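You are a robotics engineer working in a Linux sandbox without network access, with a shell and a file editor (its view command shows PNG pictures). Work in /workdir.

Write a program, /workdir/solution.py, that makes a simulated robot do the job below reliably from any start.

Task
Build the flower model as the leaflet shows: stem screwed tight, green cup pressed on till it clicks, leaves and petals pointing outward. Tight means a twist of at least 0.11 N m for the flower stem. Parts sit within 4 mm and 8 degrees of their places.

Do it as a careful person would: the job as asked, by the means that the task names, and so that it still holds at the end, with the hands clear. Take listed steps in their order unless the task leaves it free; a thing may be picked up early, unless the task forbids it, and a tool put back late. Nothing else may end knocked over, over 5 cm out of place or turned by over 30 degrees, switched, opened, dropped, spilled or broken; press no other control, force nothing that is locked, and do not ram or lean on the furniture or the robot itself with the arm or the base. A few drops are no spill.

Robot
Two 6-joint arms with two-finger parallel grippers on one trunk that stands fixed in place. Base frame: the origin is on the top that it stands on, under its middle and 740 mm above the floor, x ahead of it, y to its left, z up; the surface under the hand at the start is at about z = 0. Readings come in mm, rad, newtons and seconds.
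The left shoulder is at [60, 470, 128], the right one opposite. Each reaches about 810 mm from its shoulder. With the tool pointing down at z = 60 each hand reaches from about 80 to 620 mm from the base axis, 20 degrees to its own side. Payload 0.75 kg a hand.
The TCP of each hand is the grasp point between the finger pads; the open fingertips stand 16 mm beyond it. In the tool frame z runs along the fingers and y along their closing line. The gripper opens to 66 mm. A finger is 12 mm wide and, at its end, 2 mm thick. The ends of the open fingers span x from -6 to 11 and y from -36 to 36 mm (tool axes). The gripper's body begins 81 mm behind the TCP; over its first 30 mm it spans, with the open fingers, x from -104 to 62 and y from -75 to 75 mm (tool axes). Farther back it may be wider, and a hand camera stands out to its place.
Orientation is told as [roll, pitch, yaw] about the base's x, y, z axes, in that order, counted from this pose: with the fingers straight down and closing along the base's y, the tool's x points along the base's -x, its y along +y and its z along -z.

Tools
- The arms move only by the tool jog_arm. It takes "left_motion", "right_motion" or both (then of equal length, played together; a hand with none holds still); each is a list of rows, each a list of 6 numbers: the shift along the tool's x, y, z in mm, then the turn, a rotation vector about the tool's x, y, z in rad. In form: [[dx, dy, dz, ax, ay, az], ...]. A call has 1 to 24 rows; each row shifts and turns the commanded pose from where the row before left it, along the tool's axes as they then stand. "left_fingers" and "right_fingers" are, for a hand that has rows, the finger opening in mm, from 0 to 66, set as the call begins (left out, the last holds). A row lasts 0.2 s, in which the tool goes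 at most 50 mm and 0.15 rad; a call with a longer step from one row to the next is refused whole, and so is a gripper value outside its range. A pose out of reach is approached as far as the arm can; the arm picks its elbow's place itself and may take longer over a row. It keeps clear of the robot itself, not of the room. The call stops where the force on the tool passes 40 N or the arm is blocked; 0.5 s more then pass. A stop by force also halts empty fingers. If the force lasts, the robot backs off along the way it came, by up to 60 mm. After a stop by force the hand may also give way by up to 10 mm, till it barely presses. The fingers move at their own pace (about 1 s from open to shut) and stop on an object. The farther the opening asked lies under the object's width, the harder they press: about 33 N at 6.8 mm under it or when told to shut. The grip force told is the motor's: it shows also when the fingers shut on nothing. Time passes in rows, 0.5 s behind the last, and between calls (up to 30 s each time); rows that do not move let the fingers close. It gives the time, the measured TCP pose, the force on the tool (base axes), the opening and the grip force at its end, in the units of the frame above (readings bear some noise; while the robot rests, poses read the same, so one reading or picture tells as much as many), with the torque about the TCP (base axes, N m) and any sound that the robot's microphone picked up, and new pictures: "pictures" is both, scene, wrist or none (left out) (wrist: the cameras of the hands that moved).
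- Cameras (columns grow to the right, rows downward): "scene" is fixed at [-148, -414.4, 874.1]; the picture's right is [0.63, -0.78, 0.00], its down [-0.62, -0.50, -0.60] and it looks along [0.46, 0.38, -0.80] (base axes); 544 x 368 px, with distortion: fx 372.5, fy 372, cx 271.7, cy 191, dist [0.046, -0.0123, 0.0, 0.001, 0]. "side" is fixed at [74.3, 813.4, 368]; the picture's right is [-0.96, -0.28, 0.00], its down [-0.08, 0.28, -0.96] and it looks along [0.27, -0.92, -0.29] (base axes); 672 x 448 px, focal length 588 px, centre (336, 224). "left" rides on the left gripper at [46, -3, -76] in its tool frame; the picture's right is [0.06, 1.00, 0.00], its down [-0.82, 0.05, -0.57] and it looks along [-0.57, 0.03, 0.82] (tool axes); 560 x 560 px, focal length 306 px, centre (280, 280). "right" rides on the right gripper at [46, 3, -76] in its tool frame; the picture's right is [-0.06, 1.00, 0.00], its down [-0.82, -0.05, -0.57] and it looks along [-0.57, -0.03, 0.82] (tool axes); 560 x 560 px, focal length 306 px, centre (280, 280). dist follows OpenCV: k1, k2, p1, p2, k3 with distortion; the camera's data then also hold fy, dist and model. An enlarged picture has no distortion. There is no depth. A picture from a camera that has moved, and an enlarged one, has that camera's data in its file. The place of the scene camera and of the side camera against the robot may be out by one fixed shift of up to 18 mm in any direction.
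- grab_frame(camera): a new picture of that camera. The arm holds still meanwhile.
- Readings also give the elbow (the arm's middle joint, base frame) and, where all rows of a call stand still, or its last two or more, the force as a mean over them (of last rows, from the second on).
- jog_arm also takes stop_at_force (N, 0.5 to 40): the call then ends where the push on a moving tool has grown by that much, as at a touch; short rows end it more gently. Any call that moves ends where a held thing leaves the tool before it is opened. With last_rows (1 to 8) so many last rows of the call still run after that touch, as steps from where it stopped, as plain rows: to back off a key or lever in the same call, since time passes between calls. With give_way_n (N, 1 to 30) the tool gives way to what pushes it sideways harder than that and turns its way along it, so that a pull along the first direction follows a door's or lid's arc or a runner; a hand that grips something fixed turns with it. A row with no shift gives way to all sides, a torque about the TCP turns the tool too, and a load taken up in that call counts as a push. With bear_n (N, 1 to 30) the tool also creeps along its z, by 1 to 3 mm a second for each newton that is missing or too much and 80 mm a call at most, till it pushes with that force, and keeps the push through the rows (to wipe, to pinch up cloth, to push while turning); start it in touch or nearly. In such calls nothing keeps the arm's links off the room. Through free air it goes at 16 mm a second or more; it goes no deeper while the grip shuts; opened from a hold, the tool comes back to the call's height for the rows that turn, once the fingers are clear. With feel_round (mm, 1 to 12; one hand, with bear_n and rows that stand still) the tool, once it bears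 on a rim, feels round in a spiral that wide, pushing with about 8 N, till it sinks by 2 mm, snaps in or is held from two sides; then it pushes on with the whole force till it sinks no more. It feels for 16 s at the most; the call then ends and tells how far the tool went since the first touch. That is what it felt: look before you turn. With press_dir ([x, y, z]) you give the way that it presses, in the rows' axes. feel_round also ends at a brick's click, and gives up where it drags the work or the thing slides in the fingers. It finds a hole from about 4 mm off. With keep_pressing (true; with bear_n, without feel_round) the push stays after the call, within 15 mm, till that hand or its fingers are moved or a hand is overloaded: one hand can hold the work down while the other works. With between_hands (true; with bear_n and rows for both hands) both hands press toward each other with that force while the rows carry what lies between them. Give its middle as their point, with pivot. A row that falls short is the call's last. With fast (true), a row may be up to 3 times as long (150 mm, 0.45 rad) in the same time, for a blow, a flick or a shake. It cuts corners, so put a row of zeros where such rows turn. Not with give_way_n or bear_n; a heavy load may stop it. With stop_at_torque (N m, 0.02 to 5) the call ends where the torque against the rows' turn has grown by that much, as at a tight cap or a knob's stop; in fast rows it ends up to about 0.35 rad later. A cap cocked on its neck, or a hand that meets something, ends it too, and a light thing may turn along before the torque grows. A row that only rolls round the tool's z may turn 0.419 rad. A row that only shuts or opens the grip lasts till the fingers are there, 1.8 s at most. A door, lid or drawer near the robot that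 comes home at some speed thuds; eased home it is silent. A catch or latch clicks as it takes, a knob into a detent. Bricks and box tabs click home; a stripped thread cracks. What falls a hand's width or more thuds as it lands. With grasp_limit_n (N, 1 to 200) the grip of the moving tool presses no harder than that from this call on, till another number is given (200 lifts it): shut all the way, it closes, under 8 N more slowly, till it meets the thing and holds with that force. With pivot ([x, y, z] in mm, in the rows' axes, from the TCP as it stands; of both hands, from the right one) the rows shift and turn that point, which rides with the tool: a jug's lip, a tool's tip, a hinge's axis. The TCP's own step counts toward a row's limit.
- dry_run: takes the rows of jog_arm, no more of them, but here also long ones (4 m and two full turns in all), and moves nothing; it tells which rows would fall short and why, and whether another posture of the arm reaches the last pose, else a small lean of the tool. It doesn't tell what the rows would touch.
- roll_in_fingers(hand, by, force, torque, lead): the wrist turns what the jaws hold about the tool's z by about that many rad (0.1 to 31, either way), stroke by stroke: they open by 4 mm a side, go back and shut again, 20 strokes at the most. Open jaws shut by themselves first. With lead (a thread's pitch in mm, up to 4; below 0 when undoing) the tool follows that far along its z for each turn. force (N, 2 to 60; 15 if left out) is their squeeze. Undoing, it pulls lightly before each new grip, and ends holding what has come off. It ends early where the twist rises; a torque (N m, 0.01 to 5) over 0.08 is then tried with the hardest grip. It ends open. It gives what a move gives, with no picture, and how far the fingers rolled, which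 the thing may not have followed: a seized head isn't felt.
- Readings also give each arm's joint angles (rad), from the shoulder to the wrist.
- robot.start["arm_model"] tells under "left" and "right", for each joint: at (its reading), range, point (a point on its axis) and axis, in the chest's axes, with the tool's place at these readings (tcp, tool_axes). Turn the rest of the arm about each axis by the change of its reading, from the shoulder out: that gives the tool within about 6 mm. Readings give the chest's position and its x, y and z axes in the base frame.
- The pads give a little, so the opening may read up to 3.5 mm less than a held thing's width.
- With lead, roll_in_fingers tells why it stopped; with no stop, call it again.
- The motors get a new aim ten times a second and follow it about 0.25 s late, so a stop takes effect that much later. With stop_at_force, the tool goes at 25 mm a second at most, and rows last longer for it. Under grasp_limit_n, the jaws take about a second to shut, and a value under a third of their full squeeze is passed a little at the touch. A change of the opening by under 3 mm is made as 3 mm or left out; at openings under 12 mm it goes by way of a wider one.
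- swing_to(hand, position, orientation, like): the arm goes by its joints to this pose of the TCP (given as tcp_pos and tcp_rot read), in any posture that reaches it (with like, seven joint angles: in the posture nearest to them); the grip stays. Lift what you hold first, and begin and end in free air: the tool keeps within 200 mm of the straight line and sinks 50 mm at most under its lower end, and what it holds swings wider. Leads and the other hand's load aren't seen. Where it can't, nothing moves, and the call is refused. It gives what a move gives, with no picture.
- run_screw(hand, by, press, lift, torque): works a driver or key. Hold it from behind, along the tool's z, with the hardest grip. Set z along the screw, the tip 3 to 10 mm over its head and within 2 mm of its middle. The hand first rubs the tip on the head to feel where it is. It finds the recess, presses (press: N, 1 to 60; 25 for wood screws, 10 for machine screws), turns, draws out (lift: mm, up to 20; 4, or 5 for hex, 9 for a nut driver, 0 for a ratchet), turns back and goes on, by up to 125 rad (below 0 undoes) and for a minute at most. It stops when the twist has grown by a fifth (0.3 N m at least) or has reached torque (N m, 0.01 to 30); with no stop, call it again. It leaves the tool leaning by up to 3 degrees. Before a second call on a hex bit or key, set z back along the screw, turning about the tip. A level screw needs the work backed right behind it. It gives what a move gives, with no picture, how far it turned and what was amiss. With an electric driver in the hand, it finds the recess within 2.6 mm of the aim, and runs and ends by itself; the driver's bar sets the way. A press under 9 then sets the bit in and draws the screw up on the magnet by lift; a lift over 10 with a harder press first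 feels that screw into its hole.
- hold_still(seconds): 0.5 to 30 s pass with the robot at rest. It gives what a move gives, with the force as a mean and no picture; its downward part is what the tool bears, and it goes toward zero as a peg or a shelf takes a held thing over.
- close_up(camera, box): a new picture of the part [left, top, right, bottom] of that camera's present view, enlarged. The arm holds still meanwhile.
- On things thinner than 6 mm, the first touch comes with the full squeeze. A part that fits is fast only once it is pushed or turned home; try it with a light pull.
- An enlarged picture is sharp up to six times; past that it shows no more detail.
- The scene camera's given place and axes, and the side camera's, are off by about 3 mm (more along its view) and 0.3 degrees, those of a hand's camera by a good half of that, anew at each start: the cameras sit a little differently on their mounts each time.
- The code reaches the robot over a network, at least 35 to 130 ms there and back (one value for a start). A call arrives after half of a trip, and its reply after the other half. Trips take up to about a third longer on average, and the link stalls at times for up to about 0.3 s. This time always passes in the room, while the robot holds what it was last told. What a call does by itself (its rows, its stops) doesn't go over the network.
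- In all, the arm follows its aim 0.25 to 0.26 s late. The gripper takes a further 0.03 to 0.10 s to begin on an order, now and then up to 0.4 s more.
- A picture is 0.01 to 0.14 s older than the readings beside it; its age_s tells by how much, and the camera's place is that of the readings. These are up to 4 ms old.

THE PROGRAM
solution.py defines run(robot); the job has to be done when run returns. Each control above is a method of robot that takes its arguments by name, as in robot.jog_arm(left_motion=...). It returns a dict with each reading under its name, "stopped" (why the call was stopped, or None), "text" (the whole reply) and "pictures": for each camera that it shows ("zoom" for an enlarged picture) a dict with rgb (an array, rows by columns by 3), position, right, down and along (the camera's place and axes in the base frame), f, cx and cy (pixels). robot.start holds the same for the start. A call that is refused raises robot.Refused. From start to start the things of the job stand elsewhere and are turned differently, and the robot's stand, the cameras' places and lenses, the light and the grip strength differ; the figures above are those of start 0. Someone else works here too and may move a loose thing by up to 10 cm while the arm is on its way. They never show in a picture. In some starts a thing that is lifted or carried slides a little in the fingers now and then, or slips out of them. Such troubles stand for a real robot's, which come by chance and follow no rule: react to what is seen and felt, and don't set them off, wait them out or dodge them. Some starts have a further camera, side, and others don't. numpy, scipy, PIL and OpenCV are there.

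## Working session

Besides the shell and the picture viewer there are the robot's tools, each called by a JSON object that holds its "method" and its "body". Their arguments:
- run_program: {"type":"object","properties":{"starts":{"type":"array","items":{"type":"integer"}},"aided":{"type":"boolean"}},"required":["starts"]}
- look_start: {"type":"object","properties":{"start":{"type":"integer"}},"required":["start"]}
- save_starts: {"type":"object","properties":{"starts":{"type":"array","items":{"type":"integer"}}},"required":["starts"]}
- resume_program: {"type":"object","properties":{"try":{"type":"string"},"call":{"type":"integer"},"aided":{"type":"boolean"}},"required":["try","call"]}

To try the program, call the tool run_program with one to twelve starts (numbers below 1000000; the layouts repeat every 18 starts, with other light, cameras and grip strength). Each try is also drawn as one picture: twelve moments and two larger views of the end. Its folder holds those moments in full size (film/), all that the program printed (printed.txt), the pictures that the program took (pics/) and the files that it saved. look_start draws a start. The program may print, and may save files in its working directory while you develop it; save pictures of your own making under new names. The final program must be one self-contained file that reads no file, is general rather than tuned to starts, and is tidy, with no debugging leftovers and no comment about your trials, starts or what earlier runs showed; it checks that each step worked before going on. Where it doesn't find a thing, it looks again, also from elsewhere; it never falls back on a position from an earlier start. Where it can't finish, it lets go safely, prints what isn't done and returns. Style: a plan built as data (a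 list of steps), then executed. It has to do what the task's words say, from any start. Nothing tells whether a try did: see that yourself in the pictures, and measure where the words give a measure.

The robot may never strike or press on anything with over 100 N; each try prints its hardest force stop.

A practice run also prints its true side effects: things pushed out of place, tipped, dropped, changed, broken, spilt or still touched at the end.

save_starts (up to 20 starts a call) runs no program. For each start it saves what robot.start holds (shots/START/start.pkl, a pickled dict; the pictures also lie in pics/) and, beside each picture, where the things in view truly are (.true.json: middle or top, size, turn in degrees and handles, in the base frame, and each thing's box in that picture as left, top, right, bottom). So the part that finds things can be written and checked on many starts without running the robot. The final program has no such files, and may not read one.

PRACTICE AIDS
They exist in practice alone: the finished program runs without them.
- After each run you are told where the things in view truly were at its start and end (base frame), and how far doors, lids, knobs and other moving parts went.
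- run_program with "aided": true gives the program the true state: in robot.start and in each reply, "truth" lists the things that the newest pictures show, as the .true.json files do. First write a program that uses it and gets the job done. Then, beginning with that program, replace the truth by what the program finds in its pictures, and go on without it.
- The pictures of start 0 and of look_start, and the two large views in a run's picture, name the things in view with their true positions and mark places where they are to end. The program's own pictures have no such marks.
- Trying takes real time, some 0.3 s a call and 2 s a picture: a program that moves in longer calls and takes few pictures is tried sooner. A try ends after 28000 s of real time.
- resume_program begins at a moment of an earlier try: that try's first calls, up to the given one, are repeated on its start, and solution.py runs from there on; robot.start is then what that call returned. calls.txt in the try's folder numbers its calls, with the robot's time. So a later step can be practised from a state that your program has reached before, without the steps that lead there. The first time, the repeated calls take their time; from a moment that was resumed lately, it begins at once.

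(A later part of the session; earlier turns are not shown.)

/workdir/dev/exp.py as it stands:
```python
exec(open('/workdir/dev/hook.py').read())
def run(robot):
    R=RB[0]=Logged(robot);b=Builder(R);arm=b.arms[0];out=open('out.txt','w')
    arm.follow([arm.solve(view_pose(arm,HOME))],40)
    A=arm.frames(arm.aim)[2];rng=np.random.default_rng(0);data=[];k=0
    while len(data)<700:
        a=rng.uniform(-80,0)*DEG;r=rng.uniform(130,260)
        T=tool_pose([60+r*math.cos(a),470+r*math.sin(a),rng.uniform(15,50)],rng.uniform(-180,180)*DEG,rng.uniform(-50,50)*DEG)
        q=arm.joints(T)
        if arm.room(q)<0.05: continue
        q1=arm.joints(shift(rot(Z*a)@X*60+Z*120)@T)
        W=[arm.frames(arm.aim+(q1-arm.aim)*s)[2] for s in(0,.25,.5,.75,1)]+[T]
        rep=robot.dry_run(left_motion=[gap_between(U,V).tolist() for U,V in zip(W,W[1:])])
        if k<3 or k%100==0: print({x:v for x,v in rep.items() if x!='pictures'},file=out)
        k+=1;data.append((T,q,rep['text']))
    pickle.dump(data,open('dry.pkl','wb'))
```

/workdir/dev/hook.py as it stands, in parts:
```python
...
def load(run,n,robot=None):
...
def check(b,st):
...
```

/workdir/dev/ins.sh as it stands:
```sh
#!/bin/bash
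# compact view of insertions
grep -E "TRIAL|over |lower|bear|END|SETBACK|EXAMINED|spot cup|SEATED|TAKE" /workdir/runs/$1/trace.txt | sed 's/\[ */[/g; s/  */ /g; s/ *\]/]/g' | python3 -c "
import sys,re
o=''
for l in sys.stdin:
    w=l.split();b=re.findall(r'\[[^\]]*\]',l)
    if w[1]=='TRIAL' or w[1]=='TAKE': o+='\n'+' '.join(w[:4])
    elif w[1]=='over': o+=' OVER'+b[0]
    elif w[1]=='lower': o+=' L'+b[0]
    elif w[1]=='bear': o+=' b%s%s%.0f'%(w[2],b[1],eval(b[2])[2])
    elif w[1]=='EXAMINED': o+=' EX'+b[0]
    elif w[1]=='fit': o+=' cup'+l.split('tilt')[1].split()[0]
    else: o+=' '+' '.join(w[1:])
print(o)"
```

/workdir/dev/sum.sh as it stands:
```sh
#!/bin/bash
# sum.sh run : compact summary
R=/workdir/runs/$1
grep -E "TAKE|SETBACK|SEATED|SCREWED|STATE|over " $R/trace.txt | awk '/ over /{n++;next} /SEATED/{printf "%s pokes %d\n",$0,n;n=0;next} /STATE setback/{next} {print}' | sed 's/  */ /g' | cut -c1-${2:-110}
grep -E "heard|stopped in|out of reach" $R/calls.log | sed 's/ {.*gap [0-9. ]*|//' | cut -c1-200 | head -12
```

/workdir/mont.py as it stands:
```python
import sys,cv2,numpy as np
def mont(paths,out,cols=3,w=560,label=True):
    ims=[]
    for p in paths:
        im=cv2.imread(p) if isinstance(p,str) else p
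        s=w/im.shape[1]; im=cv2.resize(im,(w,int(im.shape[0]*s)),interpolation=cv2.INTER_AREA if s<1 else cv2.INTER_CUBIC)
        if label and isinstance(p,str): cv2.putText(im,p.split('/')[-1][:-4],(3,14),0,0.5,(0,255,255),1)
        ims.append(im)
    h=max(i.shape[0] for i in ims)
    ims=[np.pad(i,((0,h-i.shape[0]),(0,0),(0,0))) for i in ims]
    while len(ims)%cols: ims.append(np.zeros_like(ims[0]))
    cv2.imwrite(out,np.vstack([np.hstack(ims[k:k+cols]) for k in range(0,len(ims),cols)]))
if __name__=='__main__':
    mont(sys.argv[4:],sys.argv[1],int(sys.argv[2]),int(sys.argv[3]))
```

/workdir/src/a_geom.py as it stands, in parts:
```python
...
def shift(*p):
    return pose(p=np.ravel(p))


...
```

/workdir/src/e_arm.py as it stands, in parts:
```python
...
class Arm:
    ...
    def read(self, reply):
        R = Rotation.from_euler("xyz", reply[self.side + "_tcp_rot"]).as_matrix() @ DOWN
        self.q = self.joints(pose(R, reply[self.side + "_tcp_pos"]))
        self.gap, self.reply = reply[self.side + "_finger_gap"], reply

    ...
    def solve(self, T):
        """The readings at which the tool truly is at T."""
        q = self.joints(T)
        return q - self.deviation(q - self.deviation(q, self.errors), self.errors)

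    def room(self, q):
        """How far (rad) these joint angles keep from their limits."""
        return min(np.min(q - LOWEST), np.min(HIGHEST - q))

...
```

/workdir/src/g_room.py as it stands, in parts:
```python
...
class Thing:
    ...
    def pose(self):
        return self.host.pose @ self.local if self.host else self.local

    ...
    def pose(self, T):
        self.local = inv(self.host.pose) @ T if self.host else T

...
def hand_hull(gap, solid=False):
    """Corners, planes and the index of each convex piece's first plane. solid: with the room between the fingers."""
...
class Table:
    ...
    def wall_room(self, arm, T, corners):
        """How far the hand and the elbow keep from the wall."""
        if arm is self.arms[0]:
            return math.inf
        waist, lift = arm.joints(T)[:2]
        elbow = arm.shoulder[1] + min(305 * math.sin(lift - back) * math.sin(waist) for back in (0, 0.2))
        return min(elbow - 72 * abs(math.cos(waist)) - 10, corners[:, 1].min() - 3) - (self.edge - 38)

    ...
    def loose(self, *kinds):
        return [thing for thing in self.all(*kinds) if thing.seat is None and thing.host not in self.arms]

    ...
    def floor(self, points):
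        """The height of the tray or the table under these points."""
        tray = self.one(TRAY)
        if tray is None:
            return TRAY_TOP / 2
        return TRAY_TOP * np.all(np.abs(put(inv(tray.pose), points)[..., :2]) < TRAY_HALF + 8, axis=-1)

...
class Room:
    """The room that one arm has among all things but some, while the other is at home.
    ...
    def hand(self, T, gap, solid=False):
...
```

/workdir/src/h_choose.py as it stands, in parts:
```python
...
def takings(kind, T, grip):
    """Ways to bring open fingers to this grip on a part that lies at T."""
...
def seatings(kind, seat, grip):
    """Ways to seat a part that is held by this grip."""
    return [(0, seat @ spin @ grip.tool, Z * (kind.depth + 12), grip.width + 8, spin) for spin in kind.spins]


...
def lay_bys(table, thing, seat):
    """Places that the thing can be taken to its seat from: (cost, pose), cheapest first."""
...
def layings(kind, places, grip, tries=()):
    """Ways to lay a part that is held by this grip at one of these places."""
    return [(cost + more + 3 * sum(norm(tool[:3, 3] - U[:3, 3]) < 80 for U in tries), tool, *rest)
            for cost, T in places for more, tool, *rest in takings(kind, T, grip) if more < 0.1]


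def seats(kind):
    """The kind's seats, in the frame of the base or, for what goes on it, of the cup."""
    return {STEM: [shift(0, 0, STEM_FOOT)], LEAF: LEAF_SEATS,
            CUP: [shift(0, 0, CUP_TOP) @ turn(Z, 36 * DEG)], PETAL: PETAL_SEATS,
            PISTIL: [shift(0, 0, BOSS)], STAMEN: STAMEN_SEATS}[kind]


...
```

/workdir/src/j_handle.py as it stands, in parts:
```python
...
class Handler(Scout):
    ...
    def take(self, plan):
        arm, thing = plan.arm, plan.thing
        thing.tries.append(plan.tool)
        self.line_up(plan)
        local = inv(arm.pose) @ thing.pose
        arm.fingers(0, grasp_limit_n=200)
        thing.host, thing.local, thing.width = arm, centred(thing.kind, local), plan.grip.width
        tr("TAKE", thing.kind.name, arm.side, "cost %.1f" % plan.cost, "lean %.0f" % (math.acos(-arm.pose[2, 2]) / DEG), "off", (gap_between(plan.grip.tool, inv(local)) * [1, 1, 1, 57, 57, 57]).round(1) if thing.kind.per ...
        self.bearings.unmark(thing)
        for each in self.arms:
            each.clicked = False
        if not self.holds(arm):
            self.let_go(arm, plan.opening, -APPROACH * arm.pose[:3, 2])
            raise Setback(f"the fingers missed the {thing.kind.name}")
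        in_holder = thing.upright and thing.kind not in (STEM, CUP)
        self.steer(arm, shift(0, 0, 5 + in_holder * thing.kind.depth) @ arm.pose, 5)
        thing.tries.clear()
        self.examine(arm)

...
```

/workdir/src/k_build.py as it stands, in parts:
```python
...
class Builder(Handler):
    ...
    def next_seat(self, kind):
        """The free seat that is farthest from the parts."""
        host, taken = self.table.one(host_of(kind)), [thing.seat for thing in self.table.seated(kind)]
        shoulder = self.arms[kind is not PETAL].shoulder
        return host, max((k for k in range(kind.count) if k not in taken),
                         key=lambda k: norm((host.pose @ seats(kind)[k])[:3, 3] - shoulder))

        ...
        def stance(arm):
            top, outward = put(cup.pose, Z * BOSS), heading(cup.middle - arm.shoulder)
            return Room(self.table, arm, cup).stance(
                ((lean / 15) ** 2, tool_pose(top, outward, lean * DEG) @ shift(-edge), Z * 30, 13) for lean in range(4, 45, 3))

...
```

{"method": "run_program", "body": {"starts": [37,38,45,49,36,39,43,46]}}

```text
start 37: the program ran to its end; ended at 1096 s after 843 calls; force stops 0; side effects: none; picture: runs/068_start37/film.png
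truly, at the start (base frame, mm): flower model base middle [332.0, 121.0, 26.0], turned -175.0 degrees; model petal middle [126.0, 320.0, 4.0], turned -31.0 degrees; model petal middle [343.0, 392.0, 35.0], turned -90.0 degrees; model petal middle [510.0, 430.0, 5.0], turned 116.0 degrees; model petal middle [297.0, 272.0, 35.0], turned -90.0 degrees; model petal middle [387.0, 272.0, 35.0], turned -90.0 degrees; model leaf middle [474.0, -306.0, 7.0], turned 96.0 degrees; model leaf middle [391.0, -233.0, 41.0], turned -90.0 degrees; model stamen middle [249.0, -87.0, 44.0], turned -90.0 degrees; model stamen middle [249.0, -129.0, 44.0], turned -90.0 degrees; model stamen middle [249.0, -171.0, 44.0], turned -90.0 degrees; model stamen middle [249.0, -213.0, 44.0], turned -90.0 degrees; model stamen middle [248.0, -255.0, 44.0], turned -90.0 degrees; model pistil middle [296.0, -249.0, 47.0], turned -95.0 degrees; flower stem middle [301.0, -122.0, 67.0], turned -90.0 degrees; sepal cup middle [396.0, -87.0, 34.0], turned -90.0 degrees
truly, at the end (base frame, mm): flower model base middle [332.0, 120.0, 26.0], turned -175.0 degrees; model petal middle [377.0, 199.0, 189.0], turned 60.0 degrees; model petal middle [421.0, 99.0, 187.0], turned -12.0 degrees; model petal middle [340.0, 27.0, 182.0], turned -84.0 degrees; model petal middle [269.0, 188.0, 185.0], turned 131.0 degrees; model petal middle [246.0, 83.0, 180.0], turned -157.0 degrees; model leaf middle [409.0, 157.0, 50.0], turned 25.0 degrees; model leaf middle [249.0, 142.0, 50.0], turned 165.0 degrees; model stamen middle [327.0, 152.0, 196.0], turned -98.0 degrees; model stamen middle [361.0, 132.0, 196.0], turned -127.0 degrees; model stamen middle [297.0, 126.0, 194.0], turned -72.0 degrees; model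 stamen middle [353.0, 93.0, 194.0], turned 56.0 degrees; model stamen middle [313.0, 90.0, 193.0], turned 30.0 degrees; model pistil middle [329.0, 118.0, 214.0], turned -163.0 degrees; flower stem middle [332.0, 120.0, 91.0], turned -66.0 degrees; sepal cup middle [324.0, 121.0, 163.0], turned -102.0 degrees
put in leaf 2: the fingers do not get round the leaf
The flower is built.

start 38: the program ran to its end; ended at 510 s after 310 calls; force stops 0; side effects: none; picture: runs/068_start38/film.png
truly, at the start (base frame, mm): flower model base middle [289.0, 104.0, 26.0], turned -88.0 degrees; model petal middle [181.0, 284.0, 8.0], turned 15.0 degrees; model petal middle [321.0, 423.0, 10.0], turned -93.0 degrees; model petal middle [430.0, 384.0, 35.0], turned -90.0 degrees; model petal middle [300.0, 264.0, 35.0], turned -90.0 degrees; model petal middle [390.0, 264.0, 35.0], turned -90.0 degrees; model leaf middle [460.0, -240.0, 41.0], turned -90.0 degrees; model leaf middle [355.0, -308.0, 7.0], turned 41.0 degrees; model stamen middle [253.0, -95.0, 44.0], turned -90.0 degrees; model stamen middle [253.0, -137.0, 44.0], turned -90.0 degrees; model stamen middle [253.0, -179.0, 44.0], turned -90.0 degrees; model stamen middle [253.0, -221.0, 44.0], turned -90.0 degrees; model stamen middle [253.0, -263.0, 44.0], turned -90.0 degrees; model pistil middle [244.0, -45.0, 47.0], turned 159.0 degrees; flower stem middle [305.0, -130.0, 67.0], turned -90.0 degrees; sepal cup middle [406.0, -68.0, 34.0], turned 1.0 degrees
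truly, at the end (base frame, mm): flower model base middle [289.0, 104.0, 26.0], turned -88.0 degrees; model petal middle [181.0, 284.0, 8.0], turned 15.0 degrees; model petal middle [321.0, 423.0, 10.0], turned -93.0 degrees; model petal middle [430.0, 384.0, 35.0], turned -90.0 degrees; model petal middle [300.0, 264.0, 35.0], turned -90.0 degrees; model petal middle [390.0, 264.0, 35.0], turned -90.0 degrees; model leaf middle [257.0, 183.0, 50.0], turned 112.0 degrees; model leaf middle [355.0, -308.0, 7.0], turned 41.0 degrees; model stamen middle [253.0, -95.0, 44.0], turned -90.0 degrees; model stamen middle [253.0, -137.0, 44.0], turned -90.0 degrees; model stamen middle [253.0, -179.0, 44.0], turned -90.0 degrees; model stamen middle [253.0, -221.0, 44.0], turned -90.0 degrees; model stamen middle [253.0, -263.0, 44.0], turned -90.0 degrees; model pistil middle [244.0, -45.0, 47.0], turned 159.0 degrees; flower stem middle [289.0, 104.0, 91.0], turned -91.0 degrees; sepal cup middle [406.0, -69.0, 34.0], turned 1.0 degrees
put in leaf 2: no leaf can be taken to its seat
put in leaf 2: no leaf can be taken to its seat
put in leaf 2: no leaf can be taken to its seat
put in leaf 2: no leaf can be taken to its seat
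put in leaf 2: no leaf can be taken to its seat
put in leaf 2: no leaf can be taken to its seat
put in leaf 2: no leaf can be taken to its seat
put in leaf 2: no leaf can be taken to its seat
Not done: put in leaf 2; set the cup on the stem; press the cup till it clicks; put in petal 1; put in petal 2; put in petal 3; put in petal 4; put in petal 5; put in the pistil; put in stamen 1; put in stamen 2; put in stamen 3; put in stamen 4; put in stamen 5; check the flower

start 45: the program ran to its end; ended at 1107 s after 900 calls; force stops 0; side effects: none; picture: runs/068_start45/film.png
truly, at the start (base frame, mm): flower model base middle [290.0, 113.0, 26.0], turned -91.0 degrees; model petal middle [223.0, 445.0, 7.0], turned -146.0 degrees; model petal middle [345.0, 384.0, 35.0], turned -90.0 degrees; model petal middle [430.0, 384.0, 35.0], turned -90.0 degrees; model petal middle [300.0, 264.0, 35.0], turned -90.0 degrees; model petal middle [390.0, 264.0, 35.0], turned -90.0 degrees; model leaf middle [460.0, -240.0, 41.0], turned -90.0 degrees; model leaf middle [188.0, -304.0, 3.0], turned -67.0 degrees; model stamen middle [253.0, -95.0, 44.0], turned -90.0 degrees; model stamen middle [253.0, -137.0, 44.0], turned -90.0 degrees; model stamen middle [253.0, -179.0, 44.0], turned -90.0 degrees; model stamen middle [253.0, -221.0, 44.0], turned -90.0 degrees; model stamen middle [253.0, -263.0, 44.0], turned -90.0 degrees; model pistil middle [331.0, -290.0, 47.0], turned 173.0 degrees; flower stem middle [305.0, -130.0, 67.0], turned -90.0 degrees; sepal cup middle [400.0, -95.0, 34.0], turned -90.0 degrees
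truly, at the end (base frame, mm): flower model base middle [290.0, 112.0, 26.0], turned -91.0 degrees; model petal middle [313.0, 201.0, 186.0], turned 74.0 degrees; model petal middle [215.0, 56.0, 181.0], turned -142.0 degrees; model petal middle [319.0, 26.0, 187.0], turned -70.0 degrees; model petal middle [211.0, 163.0, 180.0], turned 146.0 degrees; model petal middle [380.0, 116.0, 190.0], turned 2.0 degrees; model leaf middle [260.0, 32.0, 50.0], turned -111.0 degrees; model leaf middle [262.0, 193.0, 50.0], turned 109.0 degrees; model stamen middle [275.0, 144.0, 194.0], turned -175.0 degrees; model stamen middle [313.0, 133.0, 196.0], turned -130.0 degrees; model stamen middle [253.0, 111.0, 193.0], turned -42.0 degrees; model stamen middle [278.0, 80.0, 194.0], turned -139.0 degrees; model stamen middle [315.0, 94.0, 196.0], turned -154.0 degrees; model pistil middle [286.0, 112.0, 214.0], turned 123.0 degrees; flower stem middle [290.0, 112.0, 91.0], turned -64.0 degrees; sepal cup middle [282.0, 112.0, 163.0], turned -88.0 degrees
put in petal 1: the petal is not where it was
The flower is built.

start 49: the program ran to its end; ended at 1077 s after 745 calls; force stops 0; side effects: none; picture: runs/068_start49/film.png
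truly, at the start (base frame, mm): flower model base middle [269.0, 67.0, 26.0], turned -57.0 degrees; model petal middle [128.0, 280.0, 4.0], turned -149.0 degrees; model petal middle [274.0, 429.0, 15.0], turned -137.0 degrees; model petal middle [489.0, 372.0, 8.0], turned 178.0 degrees; model petal middle [291.0, 245.0, 35.0], turned -89.0 degrees; model petal middle [381.0, 247.0, 35.0], turned -89.0 degrees; model leaf middle [459.0, -257.0, 41.0], turned -89.0 degrees; model leaf middle [394.0, -258.0, 41.0], turned -89.0 degrees; model stamen middle [249.0, -114.0, 44.0], turned -89.0 degrees; model stamen middle [250.0, -156.0, 44.0], turned -89.0 degrees; model stamen middle [251.0, -198.0, 44.0], turned -89.0 degrees; model stamen middle [251.0, -240.0, 44.0], turned -89.0 degrees; model stamen middle [252.0, -282.0, 44.0], turned -89.0 degrees; model pistil middle [196.0, -65.0, 47.0], turned -143.0 degrees; flower stem middle [302.0, -149.0, 67.0], turned -89.0 degrees; sepal cup middle [396.0, -112.0, 34.0], turned -89.0 degrees
truly, at the end (base frame, mm): flower model base middle [268.0, 67.0, 26.0], turned -56.0 degrees; model petal middle [339.0, 8.0, 184.0], turned -39.0 degrees; model petal middle [234.0, -20.0, 183.0], turned -111.0 degrees; model petal middle [243.0, 155.0, 185.0], turned 105.0 degrees; model petal middle [175.0, 71.0, 184.0], turned 177.0 degrees; model petal middle [345.0, 116.0, 185.0], turned 33.0 degrees; model leaf middle [288.0, -17.0, 50.0], turned -76.0 degrees; model leaf middle [198.0, 117.0, 50.0], turned 144.0 degrees; model stamen middle [280.0, 97.0, 195.0], turned 142.0 degrees; model stamen middle [276.0, 33.0, 194.0], turned -73.0 degrees; model stamen middle [239.0, 48.0, 194.0], turned -55.0 degrees; model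 stamen middle [241.0, 87.0, 194.0], turned 113.0 degrees; model stamen middle [301.0, 64.0, 194.0], turned -82.0 degrees; model pistil middle [267.0, 66.0, 213.0], turned -130.0 degrees; flower stem middle [268.0, 67.0, 91.0], turned -71.0 degrees; sepal cup middle [261.0, 62.0, 163.0], turned -57.0 degrees
put in stamen 1: there is no room for the hand
The flower is built.

start 36: the program ran to its end; ended at 1156 s after 824 calls; force stops 0; side effects: none; picture: runs/068_start36/film.png
truly, at the start (base frame, mm): flower model base middle [338.0, -11.0, 26.0], turned 87.0 degrees; model petal middle [213.0, 347.0, 5.0], turned 25.0 degrees; model petal middle [345.0, 284.0, 35.0], turned -90.0 degrees; model petal middle [430.0, 284.0, 35.0], turned -90.0 degrees; model petal middle [300.0, 164.0, 35.0], turned -90.0 degrees; model petal middle [390.0, 164.0, 35.0], turned -90.0 degrees; model leaf middle [460.0, -340.0, 41.0], turned -90.0 degrees; model leaf middle [341.0, -431.0, 3.0], turned -166.0 degrees; model stamen middle [253.0, -195.0, 44.0], turned -90.0 degrees; model stamen middle [253.0, -237.0, 44.0], turned -90.0 degrees; model stamen middle [253.0, -279.0, 44.0], turned -90.0 degrees; model stamen middle [253.0, -321.0, 44.0], turned -90.0 degrees; model stamen middle [253.0, -363.0, 44.0], turned -90.0 degrees; model pistil middle [278.0, -137.0, 47.0], turned 37.0 degrees; flower stem middle [305.0, -230.0, 67.0], turned -90.0 degrees; sepal cup middle [400.0, -195.0, 34.0], turned -90.0 degrees
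truly, at the end (base frame, mm): flower model base middle [338.0, -11.0, 26.0], turned 87.0 degrees; model petal middle [416.0, 37.0, 185.0], turned 33.0 degrees; model petal middle [304.0, -98.0, 184.0], turned -112.0 degrees; model petal middle [409.0, -70.0, 184.0], turned -39.0 degrees; model petal middle [246.0, -6.0, 185.0], turned 176.0 degrees; model petal middle [314.0, 77.0, 185.0], turned 104.0 degrees; model leaf middle [363.0, -93.0, 50.0], turned -73.0 degrees; model leaf middle [370.0, 68.0, 50.0], turned 67.0 degrees; model stamen middle [350.0, 19.0, 195.0], turned -125.0 degrees; model stamen middle [372.0, -14.0, 194.0], turned -134.0 degrees; model stamen middle [309.0, -30.0, 194.0], turned -88.0 degrees; model stamen middle [312.0, 9.0, 195.0], turned -140.0 degrees; model stamen middle [347.0, -45.0, 194.0], turned -48.0 degrees; model pistil middle [338.0, -12.0, 213.0], turned 68.0 degrees; flower stem middle [338.0, -11.0, 91.0], turned -163.0 degrees; sepal cup middle [331.0, -16.0, 163.0], turned -58.0 degrees
put in leaf 2: the leaf is not in its seat
put in leaf 2: the leaf sits wrongly in the fingers
The flower is built.

start 39: the program ran to its end; ended at 1045 s after 817 calls; force stops 1, the hardest at 40 N; side effects: none; picture: runs/068_start39/film.png
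truly, at the start (base frame, mm): flower model base middle [306.0, -46.0, 26.0], turned -90.0 degrees; model petal middle [194.0, 283.0, 8.0], turned -30.0 degrees; model petal middle [339.0, 347.0, 11.0], turned -37.0 degrees; model petal middle [485.0, 361.0, 8.0], turned -89.0 degrees; model petal middle [189.0, 155.0, 8.0], turned 30.0 degrees; model petal middle [386.0, 148.0, 35.0], turned -90.0 degrees; model leaf middle [457.0, -356.0, 41.0], turned -90.0 degrees; model leaf middle [392.0, -357.0, 41.0], turned -90.0 degrees; model stamen middle [250.0, -211.0, 44.0], turned -90.0 degrees; model stamen middle [250.0, -253.0, 44.0], turned -90.0 degrees; model stamen middle [250.0, -295.0, 44.0], turned -90.0 degrees; model stamen middle [250.0, -337.0, 44.0], turned -90.0 degrees; model stamen middle [250.0, -379.0, 44.0], turned -90.0 degrees; model pistil middle [251.0, -158.0, 47.0], turned 36.0 degrees; flower stem middle [302.0, -246.0, 67.0], turned -90.0 degrees; sepal cup middle [396.0, -211.0, 34.0], turned -90.0 degrees
truly, at the end (base frame, mm): flower model base middle [307.0, -45.0, 26.0], turned -91.0 degrees; model petal middle [334.0, -133.0, 184.0], turned -73.0 degrees; model petal middle [233.0, 10.0, 184.0], turned 143.0 degrees; model petal middle [399.0, -47.0, 185.0], turned -1.0 degrees; model petal middle [231.0, -99.0, 184.0], turned -145.0 degrees; model petal middle [336.0, 42.0, 185.0], turned 71.0 degrees; model leaf middle [276.0, -125.0, 50.0], turned -111.0 degrees; model leaf middle [279.0, 36.0, 50.0], turned 109.0 degrees; model stamen middle [295.0, -77.0, 194.0], turned -81.0 degrees; model stamen middle [334.0, -26.0, 194.0], turned -98.0 degrees; model stamen middle [273.0, -45.0, 194.0], turned -88.0 degrees;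 model stamen middle [333.0, -66.0, 194.0], turned -8.0 degrees; model stamen middle [296.0, -13.0, 194.0], turned -13.0 degrees; model pistil middle [306.0, -46.0, 213.0], turned -129.0 degrees; flower stem middle [307.0, -45.0, 91.0], turned -112.0 degrees; sepal cup middle [304.0, -38.0, 163.0], turned -163.0 degrees
put in the pistil: the pistil is not where it was
The flower is built.

start 43: the program ran to its end; ended at 964 s after 742 calls; force stops 0; side effects: none; picture: runs/068_start43/film.png
truly, at the start (base frame, mm): flower model base middle [271.0, -22.0, 26.0], turned -19.0 degrees; model petal middle [194.0, 219.0, 8.0], turned -5.0 degrees; model petal middle [345.0, 284.0, 35.0], turned -90.0 degrees; model petal middle [496.0, 319.0, 5.0], turned 106.0 degrees; model petal middle [300.0, 164.0, 35.0], turned -90.0 degrees; model petal middle [390.0, 164.0, 35.0], turned -90.0 degrees; model leaf middle [460.0, -340.0, 41.0], turned -90.0 degrees; model leaf middle [395.0, -340.0, 41.0], turned -90.0 degrees; model stamen middle [253.0, -195.0, 44.0], turned -90.0 degrees; model stamen middle [253.0, -237.0, 44.0], turned -90.0 degrees; model stamen middle [253.0, -279.0, 44.0], turned -90.0 degrees; model stamen middle [253.0, -321.0, 44.0], turned -90.0 degrees; model stamen middle [253.0, -363.0, 44.0], turned -90.0 degrees; model pistil middle [220.0, -485.0, 11.0], turned -174.0 degrees; flower stem middle [305.0, -230.0, 67.0], turned -90.0 degrees; sepal cup middle [400.0, -195.0, 34.0], turned -90.0 degrees
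truly, at the end (base frame, mm): flower model base middle [271.0, -22.0, 26.0], turned -19.0 degrees; model petal middle [298.0, -110.0, 184.0], turned -73.0 degrees; model petal middle [196.0, -75.0, 183.0], turned -145.0 degrees; model petal middle [363.0, -23.0, 185.0], turned -1.0 degrees; model petal middle [301.0, 65.0, 185.0], turned 71.0 degrees; model petal middle [197.0, 34.0, 185.0], turned 143.0 degrees; model leaf middle [185.0, -23.0, 50.0], turned -179.0 degrees; model leaf middle [337.0, -76.0, 50.0], turned -39.0 degrees; model stamen middle [260.0, -55.0, 194.0], turned -109.0 degrees; model stamen middle [237.0, -22.0, 194.0], turned -91.0 degrees; model stamen middle [299.0, -3.0, 194.0], turned -85.0 degrees; model stamen middle [298.0, -42.0, 194.0], turned -22.0 degrees; model stamen middle [261.0, 10.0, 194.0], turned -28.0 degrees; model pistil middle [271.0, -23.0, 213.0], turned 110.0 degrees; flower stem middle [271.0, -22.0, 91.0], turned -62.0 degrees; sepal cup middle [264.0, -22.0, 163.0], turned -91.0 degrees
The flower is built.

start 46: the program ran to its end; ended at 1025 s after 774 calls; force stops 0; side effects: none; picture: runs/068_start46/film.png
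truly, at the start (base frame, mm): flower model base middle [363.0, 15.0, 26.0], turned -19.0 degrees; model petal middle [107.0, 178.0, 4.0], turned -91.0 degrees; model petal middle [345.0, 284.0, 35.0], turned -90.0 degrees; model petal middle [497.0, 357.0, 4.0], turned 118.0 degrees; model petal middle [300.0, 164.0, 35.0], turned -90.0 degrees; model petal middle [390.0, 164.0, 35.0], turned -90.0 degrees; model leaf middle [460.0, -340.0, 41.0], turned -90.0 degrees; model leaf middle [395.0, -340.0, 41.0], turned -90.0 degrees; model stamen middle [253.0, -195.0, 44.0], turned -90.0 degrees; model stamen middle [253.0, -237.0, 44.0], turned -90.0 degrees; model stamen middle [253.0, -279.0, 44.0], turned -90.0 degrees; model stamen middle [253.0, -321.0, 44.0], turned -90.0 degrees; model stamen middle [253.0, -363.0, 44.0], turned -90.0 degrees; model pistil middle [101.0, -333.0, 11.0], turned -88.0 degrees; flower stem middle [305.0, -230.0, 67.0], turned -90.0 degrees; sepal cup middle [400.0, -195.0, 34.0], turned -90.0 degrees
truly, at the end (base frame, mm): flower model base middle [362.0, 15.0, 26.0], turned -20.0 degrees; model petal middle [382.0, -75.0, 183.0], turned -77.0 degrees; model petal middle [283.0, -33.0, 183.0], turned -149.0 degrees; model petal middle [454.0, 6.0, 185.0], turned -5.0 degrees; model petal middle [293.0, 76.0, 185.0], turned 139.0 degrees; model petal middle [399.0, 99.0, 186.0], turned 67.0 degrees; model leaf middle [277.0, 15.0, 50.0], turned -180.0 degrees; model leaf middle [428.0, -40.0, 50.0], turned -40.0 degrees; model stamen middle [392.0, 32.0, 195.0], turned -121.0 degrees; model stamen middle [348.0, -17.0, 194.0], turned -69.0 degrees; model stamen middle [328.0, 17.0, 194.0], turned -140.0 degrees; model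 stamen middle [387.0, -8.0, 194.0], turned -103.0 degrees; model stamen middle [354.0, 47.0, 195.0], turned 87.0 degrees; model pistil middle [362.0, 14.0, 213.0], turned 177.0 degrees; flower stem middle [362.0, 15.0, 91.0], turned -106.0 degrees; sepal cup middle [355.0, 16.0, 163.0], turned -95.0 degrees
put in stamen 2: the fingers do not get round the stamen
The flower is built.
```

```bash
cd /workdir && grep -h leant runs/068*/calls.log | cut -c1-250; grep -H "stopped in" runs/068*/calls.log | sed 's/ {.*gap [0-9. ]*|//' | cut -c1-200; for s in 37 38 45 49 36 39 43 46; do echo -n "$s: "; grep -h EDGE runs/068_start$s/trace.txt; done; bash dev/sum.sh 068_start38 | head -12; bash dev/sum.sh 062_start20 | grep -a leaf; ls runs/068_start38/state*; cat dev/off.py
```

```text
runs/068_start39/calls.log:384 t=521.8 jog_arm heard: snap | stops so far: 1, the hardest at 40 N | stopped in row 1 (right hand): the force on the tool passed its limit at 40 N (the readings are from
37: 65 EDGE -557.1
38: 76 EDGE -561.0
45: 77 EDGE -560.9
49: 76 EDGE -557.0
36: 71 EDGE -653.0
39: 72 EDGE -649.0
43: 79 EDGE -657.0
46: 73 EDGE -652.8
76 STATE find the base and the parts
87 TAKE stem left cost 0.7 lean 29 off [33.6 -0.9 70.6] gap 17.2
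106 SEATED stem [ 0.5 0.3 4.5 0.2 -0.1 2.5] pokes 1
106 STATE stand the stem on the base
216 SCREWED 2 [-0.2 0.2 0. ] [ 0.6 -0. 179.3]
216 STATE screw the stem tight
228 TAKE leaf right cost 1.7 lean 3 off [-0.4 1.3 -0.9 -0.1 0.1 0.3] gap 12.3
248 TAKE leaf left cost 1.4 lean 49 off [ 0. -0.1 -0.6 -0.2 -0. 0.4] gap 12.3
272 SEATED leaf [-0.3 0.4 -0.3 -0.1 4. -0. ] pokes 1
272 STATE put in leaf 1
272 SETBACK no leaf can be taken to its seat
272 SETBACK no leaf can be taken to its seat
248 TAKE leaf right cost 1.7 lean 3 off [-0.4 -0.4 0.4 -0. 0. -0.1] gap 13.6
271 TAKE leaf left cost 1.4 lean 49 off [ 1.8 -0.2 0.3 -0. -0.1 -0.2] gap 13.6
296 SEATED leaf [ 0. 0.5 -0.4 -0. 4. 0. ] pokes 1
296 STATE put in leaf 1
304 SETBACK the leaf is not where it was
314 TAKE leaf right cost 1.5 lean 31 off [-0. 0.7 -0.2 0.2 -0.2 0.1] gap 12.8
335 TAKE leaf right cost 1.5 lean 49 off [-0.1 -0.1 0. -0. -0. 0.1] gap 12.7
359 SEATED leaf [ 0.3 0.5 -0.5 0.1 4.3 -0. ] pokes 1
359 STATE put in leaf 2
825 SEATED leaf [ 0.3 -1. 1.1 -0.3 4.2 -0.1] pokes 0
826 SEATED leaf [ 0. 1.9 0.3 0.4 3.8 -0.2] pokes 0
runs/068_start38/state0076.pkl
runs/068_start38/state0106.pkl
runs/068_start38/state0216.pkl
runs/068_start38/state0272.pkl
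runs/068_start38/state0289.pkl
runs/068_start38/state0307.pkl
runs/068_start38/state0310.pkl
exec(open('/workdir/dev/exp.py').read())
sys.path.insert(0,'/workdir')
from mont import mont
class Fake: pass
def truth(start,name):
    th={}
    for f in glob.glob(f'/workdir/shots/{start%18}/pics/*.true.json'):
        for t in json.load(open(f))['things']: th[(t['name'],tuple(t['centre']))]=t
    return [t for t in th.values() if name in t['name']]
def loadsurvey(st):
    r=Fake();r.start=pickle.load(open(f'/workdir/shots/{st%18}/start.pkl','rb'));A={s:Arm(r,s) for s in('left','right')}
    return A,pickle.load(open(f'/workdir/dev/survey/{st}.pkl','rb'))
def setview(A,v):
    a=A[v[0]];a.q,a.gap,a.mount=v[1:4];return a,a.picture(v[4])
def pic(path):
    j=json.load(open(path[:-4]+'.json'));j['rgb']=cv2.imread(path)[...,::-1].copy();p=Picture(j,eye_of(j));p.path=path;return p
src=open('/workdir/dev/vis.py').read();exec(src[src.index('def shapefit'):src.index('def multi')])
```

```bash
mkdir -p /tmp/w && cd /tmp/w && cat > /workdir/dev/t_leaf.py <<'E'
exec(open('/workdir/dev/hook.py').read())
b=load('068_start38',272);tb=b.table;print(check(b,38))
th=tb.loose(LEAF)[0];print(th.pose.round(2),th.middle)
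arm=b.arms[1];room=Room(tb,arm,th)
host,number=b.next_seat(LEAF);S=host.pose@seats(LEAF)[number]
places=lay_bys(tb,th,S);print(len(places))
for g in LEAF.all_grips:
    for o in takings(LEAF,th.pose,g):
        if o[0]>0.5: continue
        q=arm.solve(o[1]);T=o[1]
        if arm.room(q)<0: continue
        corners=put(T,hand_hull(32)[0])
        print('w',g.width,'cost %.1f'%g.cost,'lean %.0f'%(math.acos(-T[2,2])/DEG),'room %.2f %.2f'%(arm.room(q),arm.room(arm.solve(shift(o[2])@T))),'hand %.0f %.0f'%(room.hand(T,o[3],True),room.hand(T,o[3]-7,True)),'floor %.0f'%np.min(corners[:,2]-tb.floor(corners)),'wall %.0f'%tb.wall_room(arm,T,corners),'lay %.1f'%room.stance(layings(LEAF,places,g))[0],'seat %.1f'%room.stance(seatings(LEAF,S,g))[0])
E
python3 /workdir/dev/t_leaf.py; cd /workdir; rm -f v/*; python3 mont.py v/a.png 2 600 $(ls runs/068_start38/pics/*right.png | tail -4)
```

```text
 cup(4,5,-1) base(4,-2,0) pist(6,-1,1) stam(6,-1,4) stam(6,-1,5) leaf(2,4,15 t107 y18) leaf(-198,420,8 t1 y-158) stem(-11,231,24) stam(3,-1,3) stam(3,-1,2) stam(3,-2,2) peta(5,-2,-1 t1 y0) peta(4,-2,1 t-1 y-0) peta(25,-17,-1 t2 y-88) peta(4,-1,0 t-1 y0) peta(4,-2,0 t-1 y-0) tray[350.  69.]/0.0 leaflet[561.  84.]/0.5 missing []
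[[   0.5     0.57    0.65  321.3 ]
 [   0.83   -0.54   -0.17 -336.9 ]
 [   0.25    0.62   -0.74   26.02]
 [   0.      0.      0.      1.  ]] [ 356.58 -304.11   21.87]
1200
w 14.0 cost 7.6 lean 55 room 0.09 0.01 hand 3 3 floor -2 wall 61 lay 10.4 seat inf
w 14.0 cost 8.0 lean 52 room 0.13 0.06 hand 11 11 floor 3 wall 57 lay 10.4 seat inf
w 14.0 cost 8.4 lean 50 room 0.17 0.12 hand 12 12 floor 3 wall 54 lay inf seat inf
w 14.0 cost 8.6 lean 55 room 0.11 0.03 hand 11 11 floor 2 wall 59 lay 10.4 seat inf
w 14.0 cost 9.0 lean 52 room 0.15 0.09 hand 13 16 floor 3 wall 55 lay 10.6 seat inf
w 14.0 cost 9.4 lean 50 room 0.19 0.15 hand 13 14 floor 3 wall 54 lay inf seat inf
```

View /workdir/v/a.png

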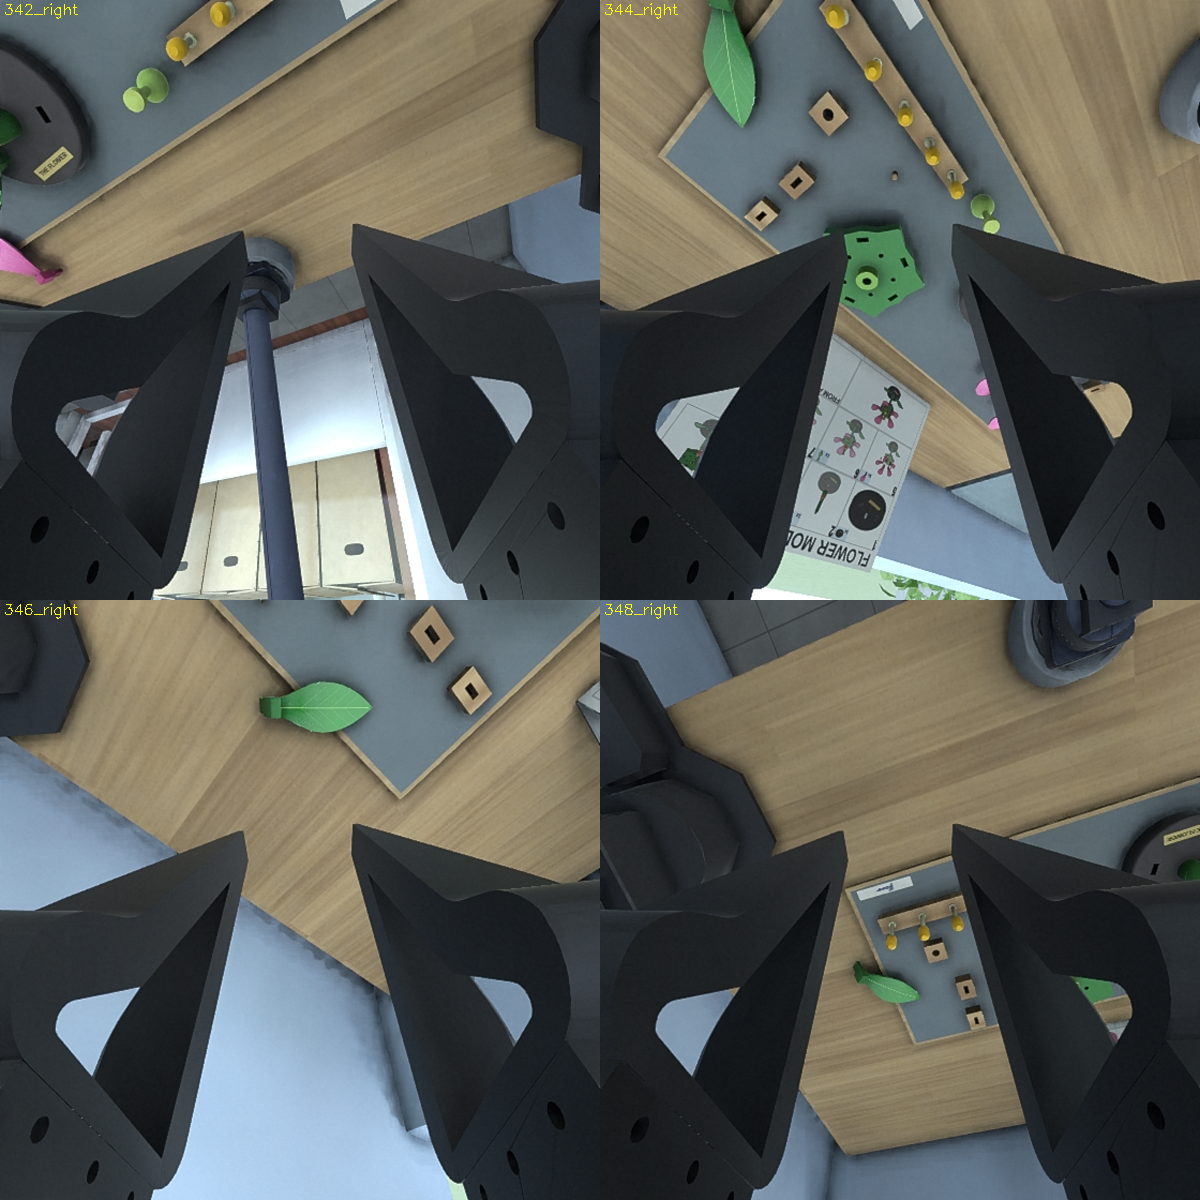

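```bash
cd /workdir && grep -E "fit spot leaf" runs/068_start38/trace.txt | sed 's/  */ /g' | head -12; ls runs/068_start38/pics | grep right.png | head -12 | tr '\n' ' '; rm -f v/*; python3 mont.py v/a.png 3 450 $(ls runs/068_start38/o00*_leaf.jpg | head -6)
```

```text
49 fit spot leaf 0.71 246 [ 321.3 -336.9 26. ] tilt 138.1 d [ 0.6 -0.8 -2.7] [-4.1 -0.7 -2.2]
50 fit spot leaf 0.97 290 [ 464.3 -196.1 21.8] tilt 3.9 d [-0.8 -3.5 3.4] [1.4 0.9 1.4]
220 fit spot leaf 1.00 277 [ 464.3 -197.7 22.9] tilt 3.1 d [ 1.5 -0. 1.2] [ 0.2 -0.8 -0.8]
223 fit spot leaf 0.98 276 [ 464.6 -197.8 22.3] tilt 3.0 d [ 0.1 0.3 -0.6] [-0.1 -0.1 -0.1]
239 fit spot leaf 0.90 243 [ 64.1 -200.2 10.8] tilt 34.9 d [ 0.4 -0.5 -1.3] [-1.2 0.1 -0.4]
243 fit spot leaf 0.99 194 [ 62.6 -203.7 12.1] tilt 35.3 d [-3.8 -0.7 -1.1] [0.6 0.3 0. ]
246 fit spot leaf 0.98 208 [ 62.3 -203.6 12.4] tilt 35.3 d [-0.3 0.3 0.1] [0.2 0.1 0.1]
272 fit spot leaf 1.00 241 [278.4 138.2 31.9] tilt 3.9 d [-0.3 0.4 -0.3] [-0.1 4.1 -0. ]
000_right.png 034_right.png 037_right.png 053_right.png 060_right.png 069_right.png 071_right.png 074_right.png 254_right.png 323_right.png 325_right.png 327_right.png 
```

View /workdir/v/a.png

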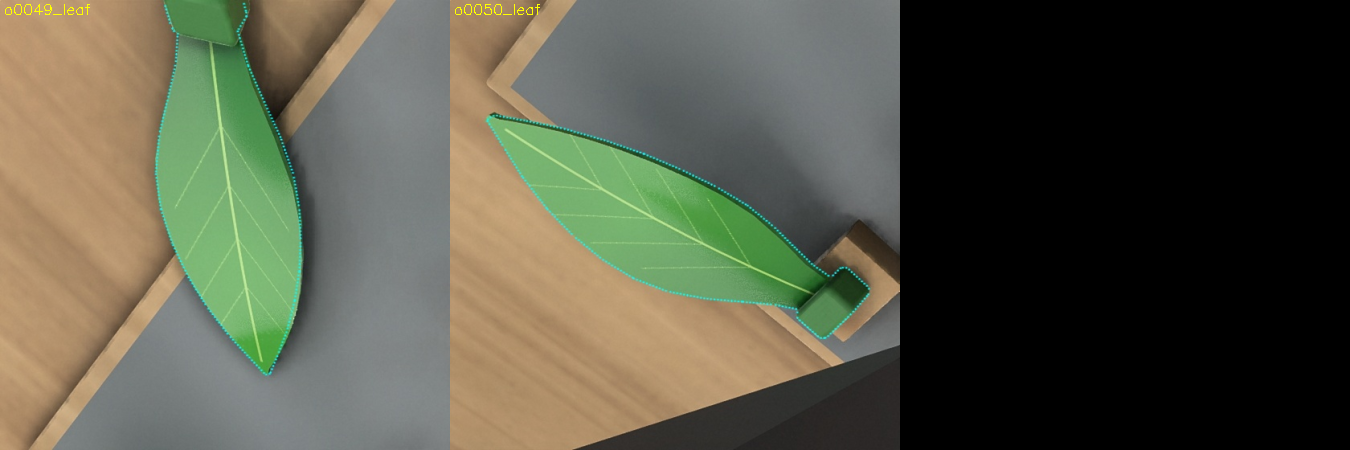

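```bash
cd /workdir && cat > dev/m_sc.py <<'E'
import glob,re,collections
S=collections.defaultdict(dict);L=collections.defaultdict(dict)
for d in sorted(glob.glob('/workdir/runs/06[248]*')):
    T=open(d+'/trace.txt').readlines();survey=True
    for i,l in enumerate(T):
        w=l.split()
        if len(w)<2: continue
        if w[1]=='STATE': survey=False
        if w[1:3]==['fit','spot'] and w[3] not in('base','stalk'):
            if survey: S[w[3]][d,w[0]]=float(w[4])
            elif i+1<len(T) and T[i+1].split()[1]=='TAKE': L[w[3]][d,w[0]]=float(w[4])
for D in(S,L):
  for k,v in D.items(): print(k,len(v),sorted(v.values())[:22])
  print()
E
python3 dev/m_sc.py; bash dev/sum.sh 068_start36 | grep -aE "leaf" | cut -c1-110;  bash dev/ins.sh 068_start36 | grep -a "not in its seat" | cut -c1-900
```

```text
cup 61 [0.78, 0.84, 0.92, 0.93, 0.94, 0.95, 0.95, 0.95, 0.95, 0.95, 0.95, 0.95, 0.95, 0.96, 0.96, 0.97, 0.97, 0.97, 0.98, 0.98, 0.98, 0.98]
petal 118 [0.03, 0.05, 0.2, 0.21, 0.22, 0.29, 0.34, 0.39, 0.47, 0.48, 0.52, 0.62, 0.64, 0.65, 0.66, 0.68, 0.71, 0.78, 0.78, 0.78, 0.79, 0.8]
pistil 20 [0.82, 0.9, 0.91, 0.96, 0.96, 0.96, 0.97, 0.98, 0.98, 0.98, 0.99, 0.99, 0.99, 0.99, 0.99, 0.99, 0.99, 1.0, 1.0, 1.0]
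stamen 106 [0.3, 0.31, 0.36, 0.4, 0.46, 0.51, 0.74, 0.75, 0.76, 0.76, 0.76, 0.77, 0.78, 0.78, 0.79, 0.79, 0.79, 0.79, 0.79, 0.79, 0.8, 0.8]
leaf 42 [0.28, 0.37, 0.71, 0.72, 0.73, 0.8, 0.81, 0.83, 0.83, 0.84, 0.85, 0.86, 0.88, 0.88, 0.89, 0.89, 0.9, 0.9, 0.91, 0.92, 0.92, 0.92]
stem 20 [0.77, 0.77, 0.8, 0.84, 0.85, 0.85, 0.85, 0.86, 0.87, 0.87, 0.87, 0.88, 0.88, 0.92, 0.93, 0.93, 0.94, 0.95, 0.96, 0.97]

stem 20 [0.81, 0.83, 0.85, 0.86, 0.86, 0.87, 0.87, 0.88, 0.88, 0.89, 0.91, 0.91, 0.92, 0.93, 0.93, 0.93, 0.93, 0.94, 0.94, 0.97]
leaf 57 [0.87, 0.89, 0.9, 0.92, 0.95, 0.95, 0.95, 0.96, 0.96, 0.97, 0.97, 0.97, 0.98, 0.98, 0.98, 0.98, 0.98, 0.98, 0.98, 0.98, 0.98, 0.98]
cup 19 [0.89, 0.89, 0.92, 0.93, 0.94, 0.94, 0.97, 0.97, 0.97, 0.97, 0.97, 0.97, 0.97, 0.97, 0.98, 0.98, 0.98, 0.99, 0.99]
petal 110 [0.85, 0.85, 0.86, 0.86, 0.88, 0.89, 0.89, 0.9, 0.9, 0.91, 0.91, 0.91, 0.91, 0.91, 0.91, 0.91, 0.91, 0.91, 0.92, 0.92, 0.92, 0.92]
pistil 22 [0.75, 0.77, 0.79, 0.8, 0.82, 0.84, 0.84, 0.87, 0.88, 0.89, 0.89, 0.89, 0.89, 0.9, 0.92, 0.92, 0.95, 0.97, 0.99, 1.0, 1.0, 1.0]
stamen 91 [0.78, 0.79, 0.79, 0.79, 0.8, 0.8, 0.81, 0.81, 0.82, 0.83, 0.83, 0.84, 0.84, 0.85, 0.85, 0.85, 0.86, 0.86, 0.86, 0.86, 0.86, 0.87]

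230 TAKE leaf right cost 2.9 lean 20 off [ 0.2 0.8 -0.2 -0. -0.3 -0.4] gap 12.3
258 TAKE leaf left cost 1.5 lean 49 off [-0.4 -0.6 -0.3 -0. 0.2 -0.3] gap 12.3
282 SEATED leaf [-0.2 0.6 -0.3 0.2 4.1 -0.3] pokes 1
282 STATE put in leaf 1
293 TAKE leaf right cost 7.9 lean 27 off [-0.3 -0.3 0.1 -0. -0.1 0.1] gap 12.5
313 SEATED leaf [ 0.8 -0.7 3.7 -0.4 4.7 -0.2] pokes 1
316 SEATED leaf [ 0.5 -0.9 5.5 -0.3 6.3 -0.6] pokes 0
319 SEATED leaf [ 1.4 -0.6 5.3 0.4 6.1 0.2] pokes 0
322 SEATED leaf [ 1. -0.3 4.9 -0.3 5.9 -0.4] pokes 0
322 SETBACK the leaf is not in its seat
330 TAKE leaf right cost 1.1 lean 26 off [-0.4 -0.4 0.1 0.1 0. -0.1] gap 17.7
336 SETBACK the leaf sits wrongly in the fingers
359 TAKE leaf right cost 1.5 lean 50 off [ 0.6 0.2 1.1 -0.2 -0.2 -0.3] gap 12.3
380 SEATED leaf [-0.5 -0.7 -0.8 -0.3 4.3 0.1] pokes 1
380 STATE put in leaf 2
807 SEATED leaf [-0.5 0.7 -0.2 -0.3 4.6 0.4] pokes 0
808 SEATED leaf [ 1.4 0.3 0. 0.3 3.9 -0. ] pokes 0
293 TAKE leaf right EX[6. 0. -3.9 -0. -3.4 0.] EX[-0.6 -0. 0.1 0. -0.3 -0.] OVER[0.5 -0.4 17.3] L[0.1 -0.4 12.7] b1[0.1 -0. -2.3]-0 b3[-0.9 -1.6 -3.]3 b3[0.9 -1.3 -3.9]3 b3[0.1 -1.6 -9.]2 SEATED leaf [0.8 -0.7 3.7 -0.4 4.7 -0.2] SEATED leaf [0.5 -0.9 5.5 -0.3 6.3 -0.6] SEATED leaf [1.4 -0.6 5.3 0.4 6.1 0.2] SEATED leaf [1. -0.3 4.9 -0.3 5.9 -0.4] SETBACK the leaf is not in its seat
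```

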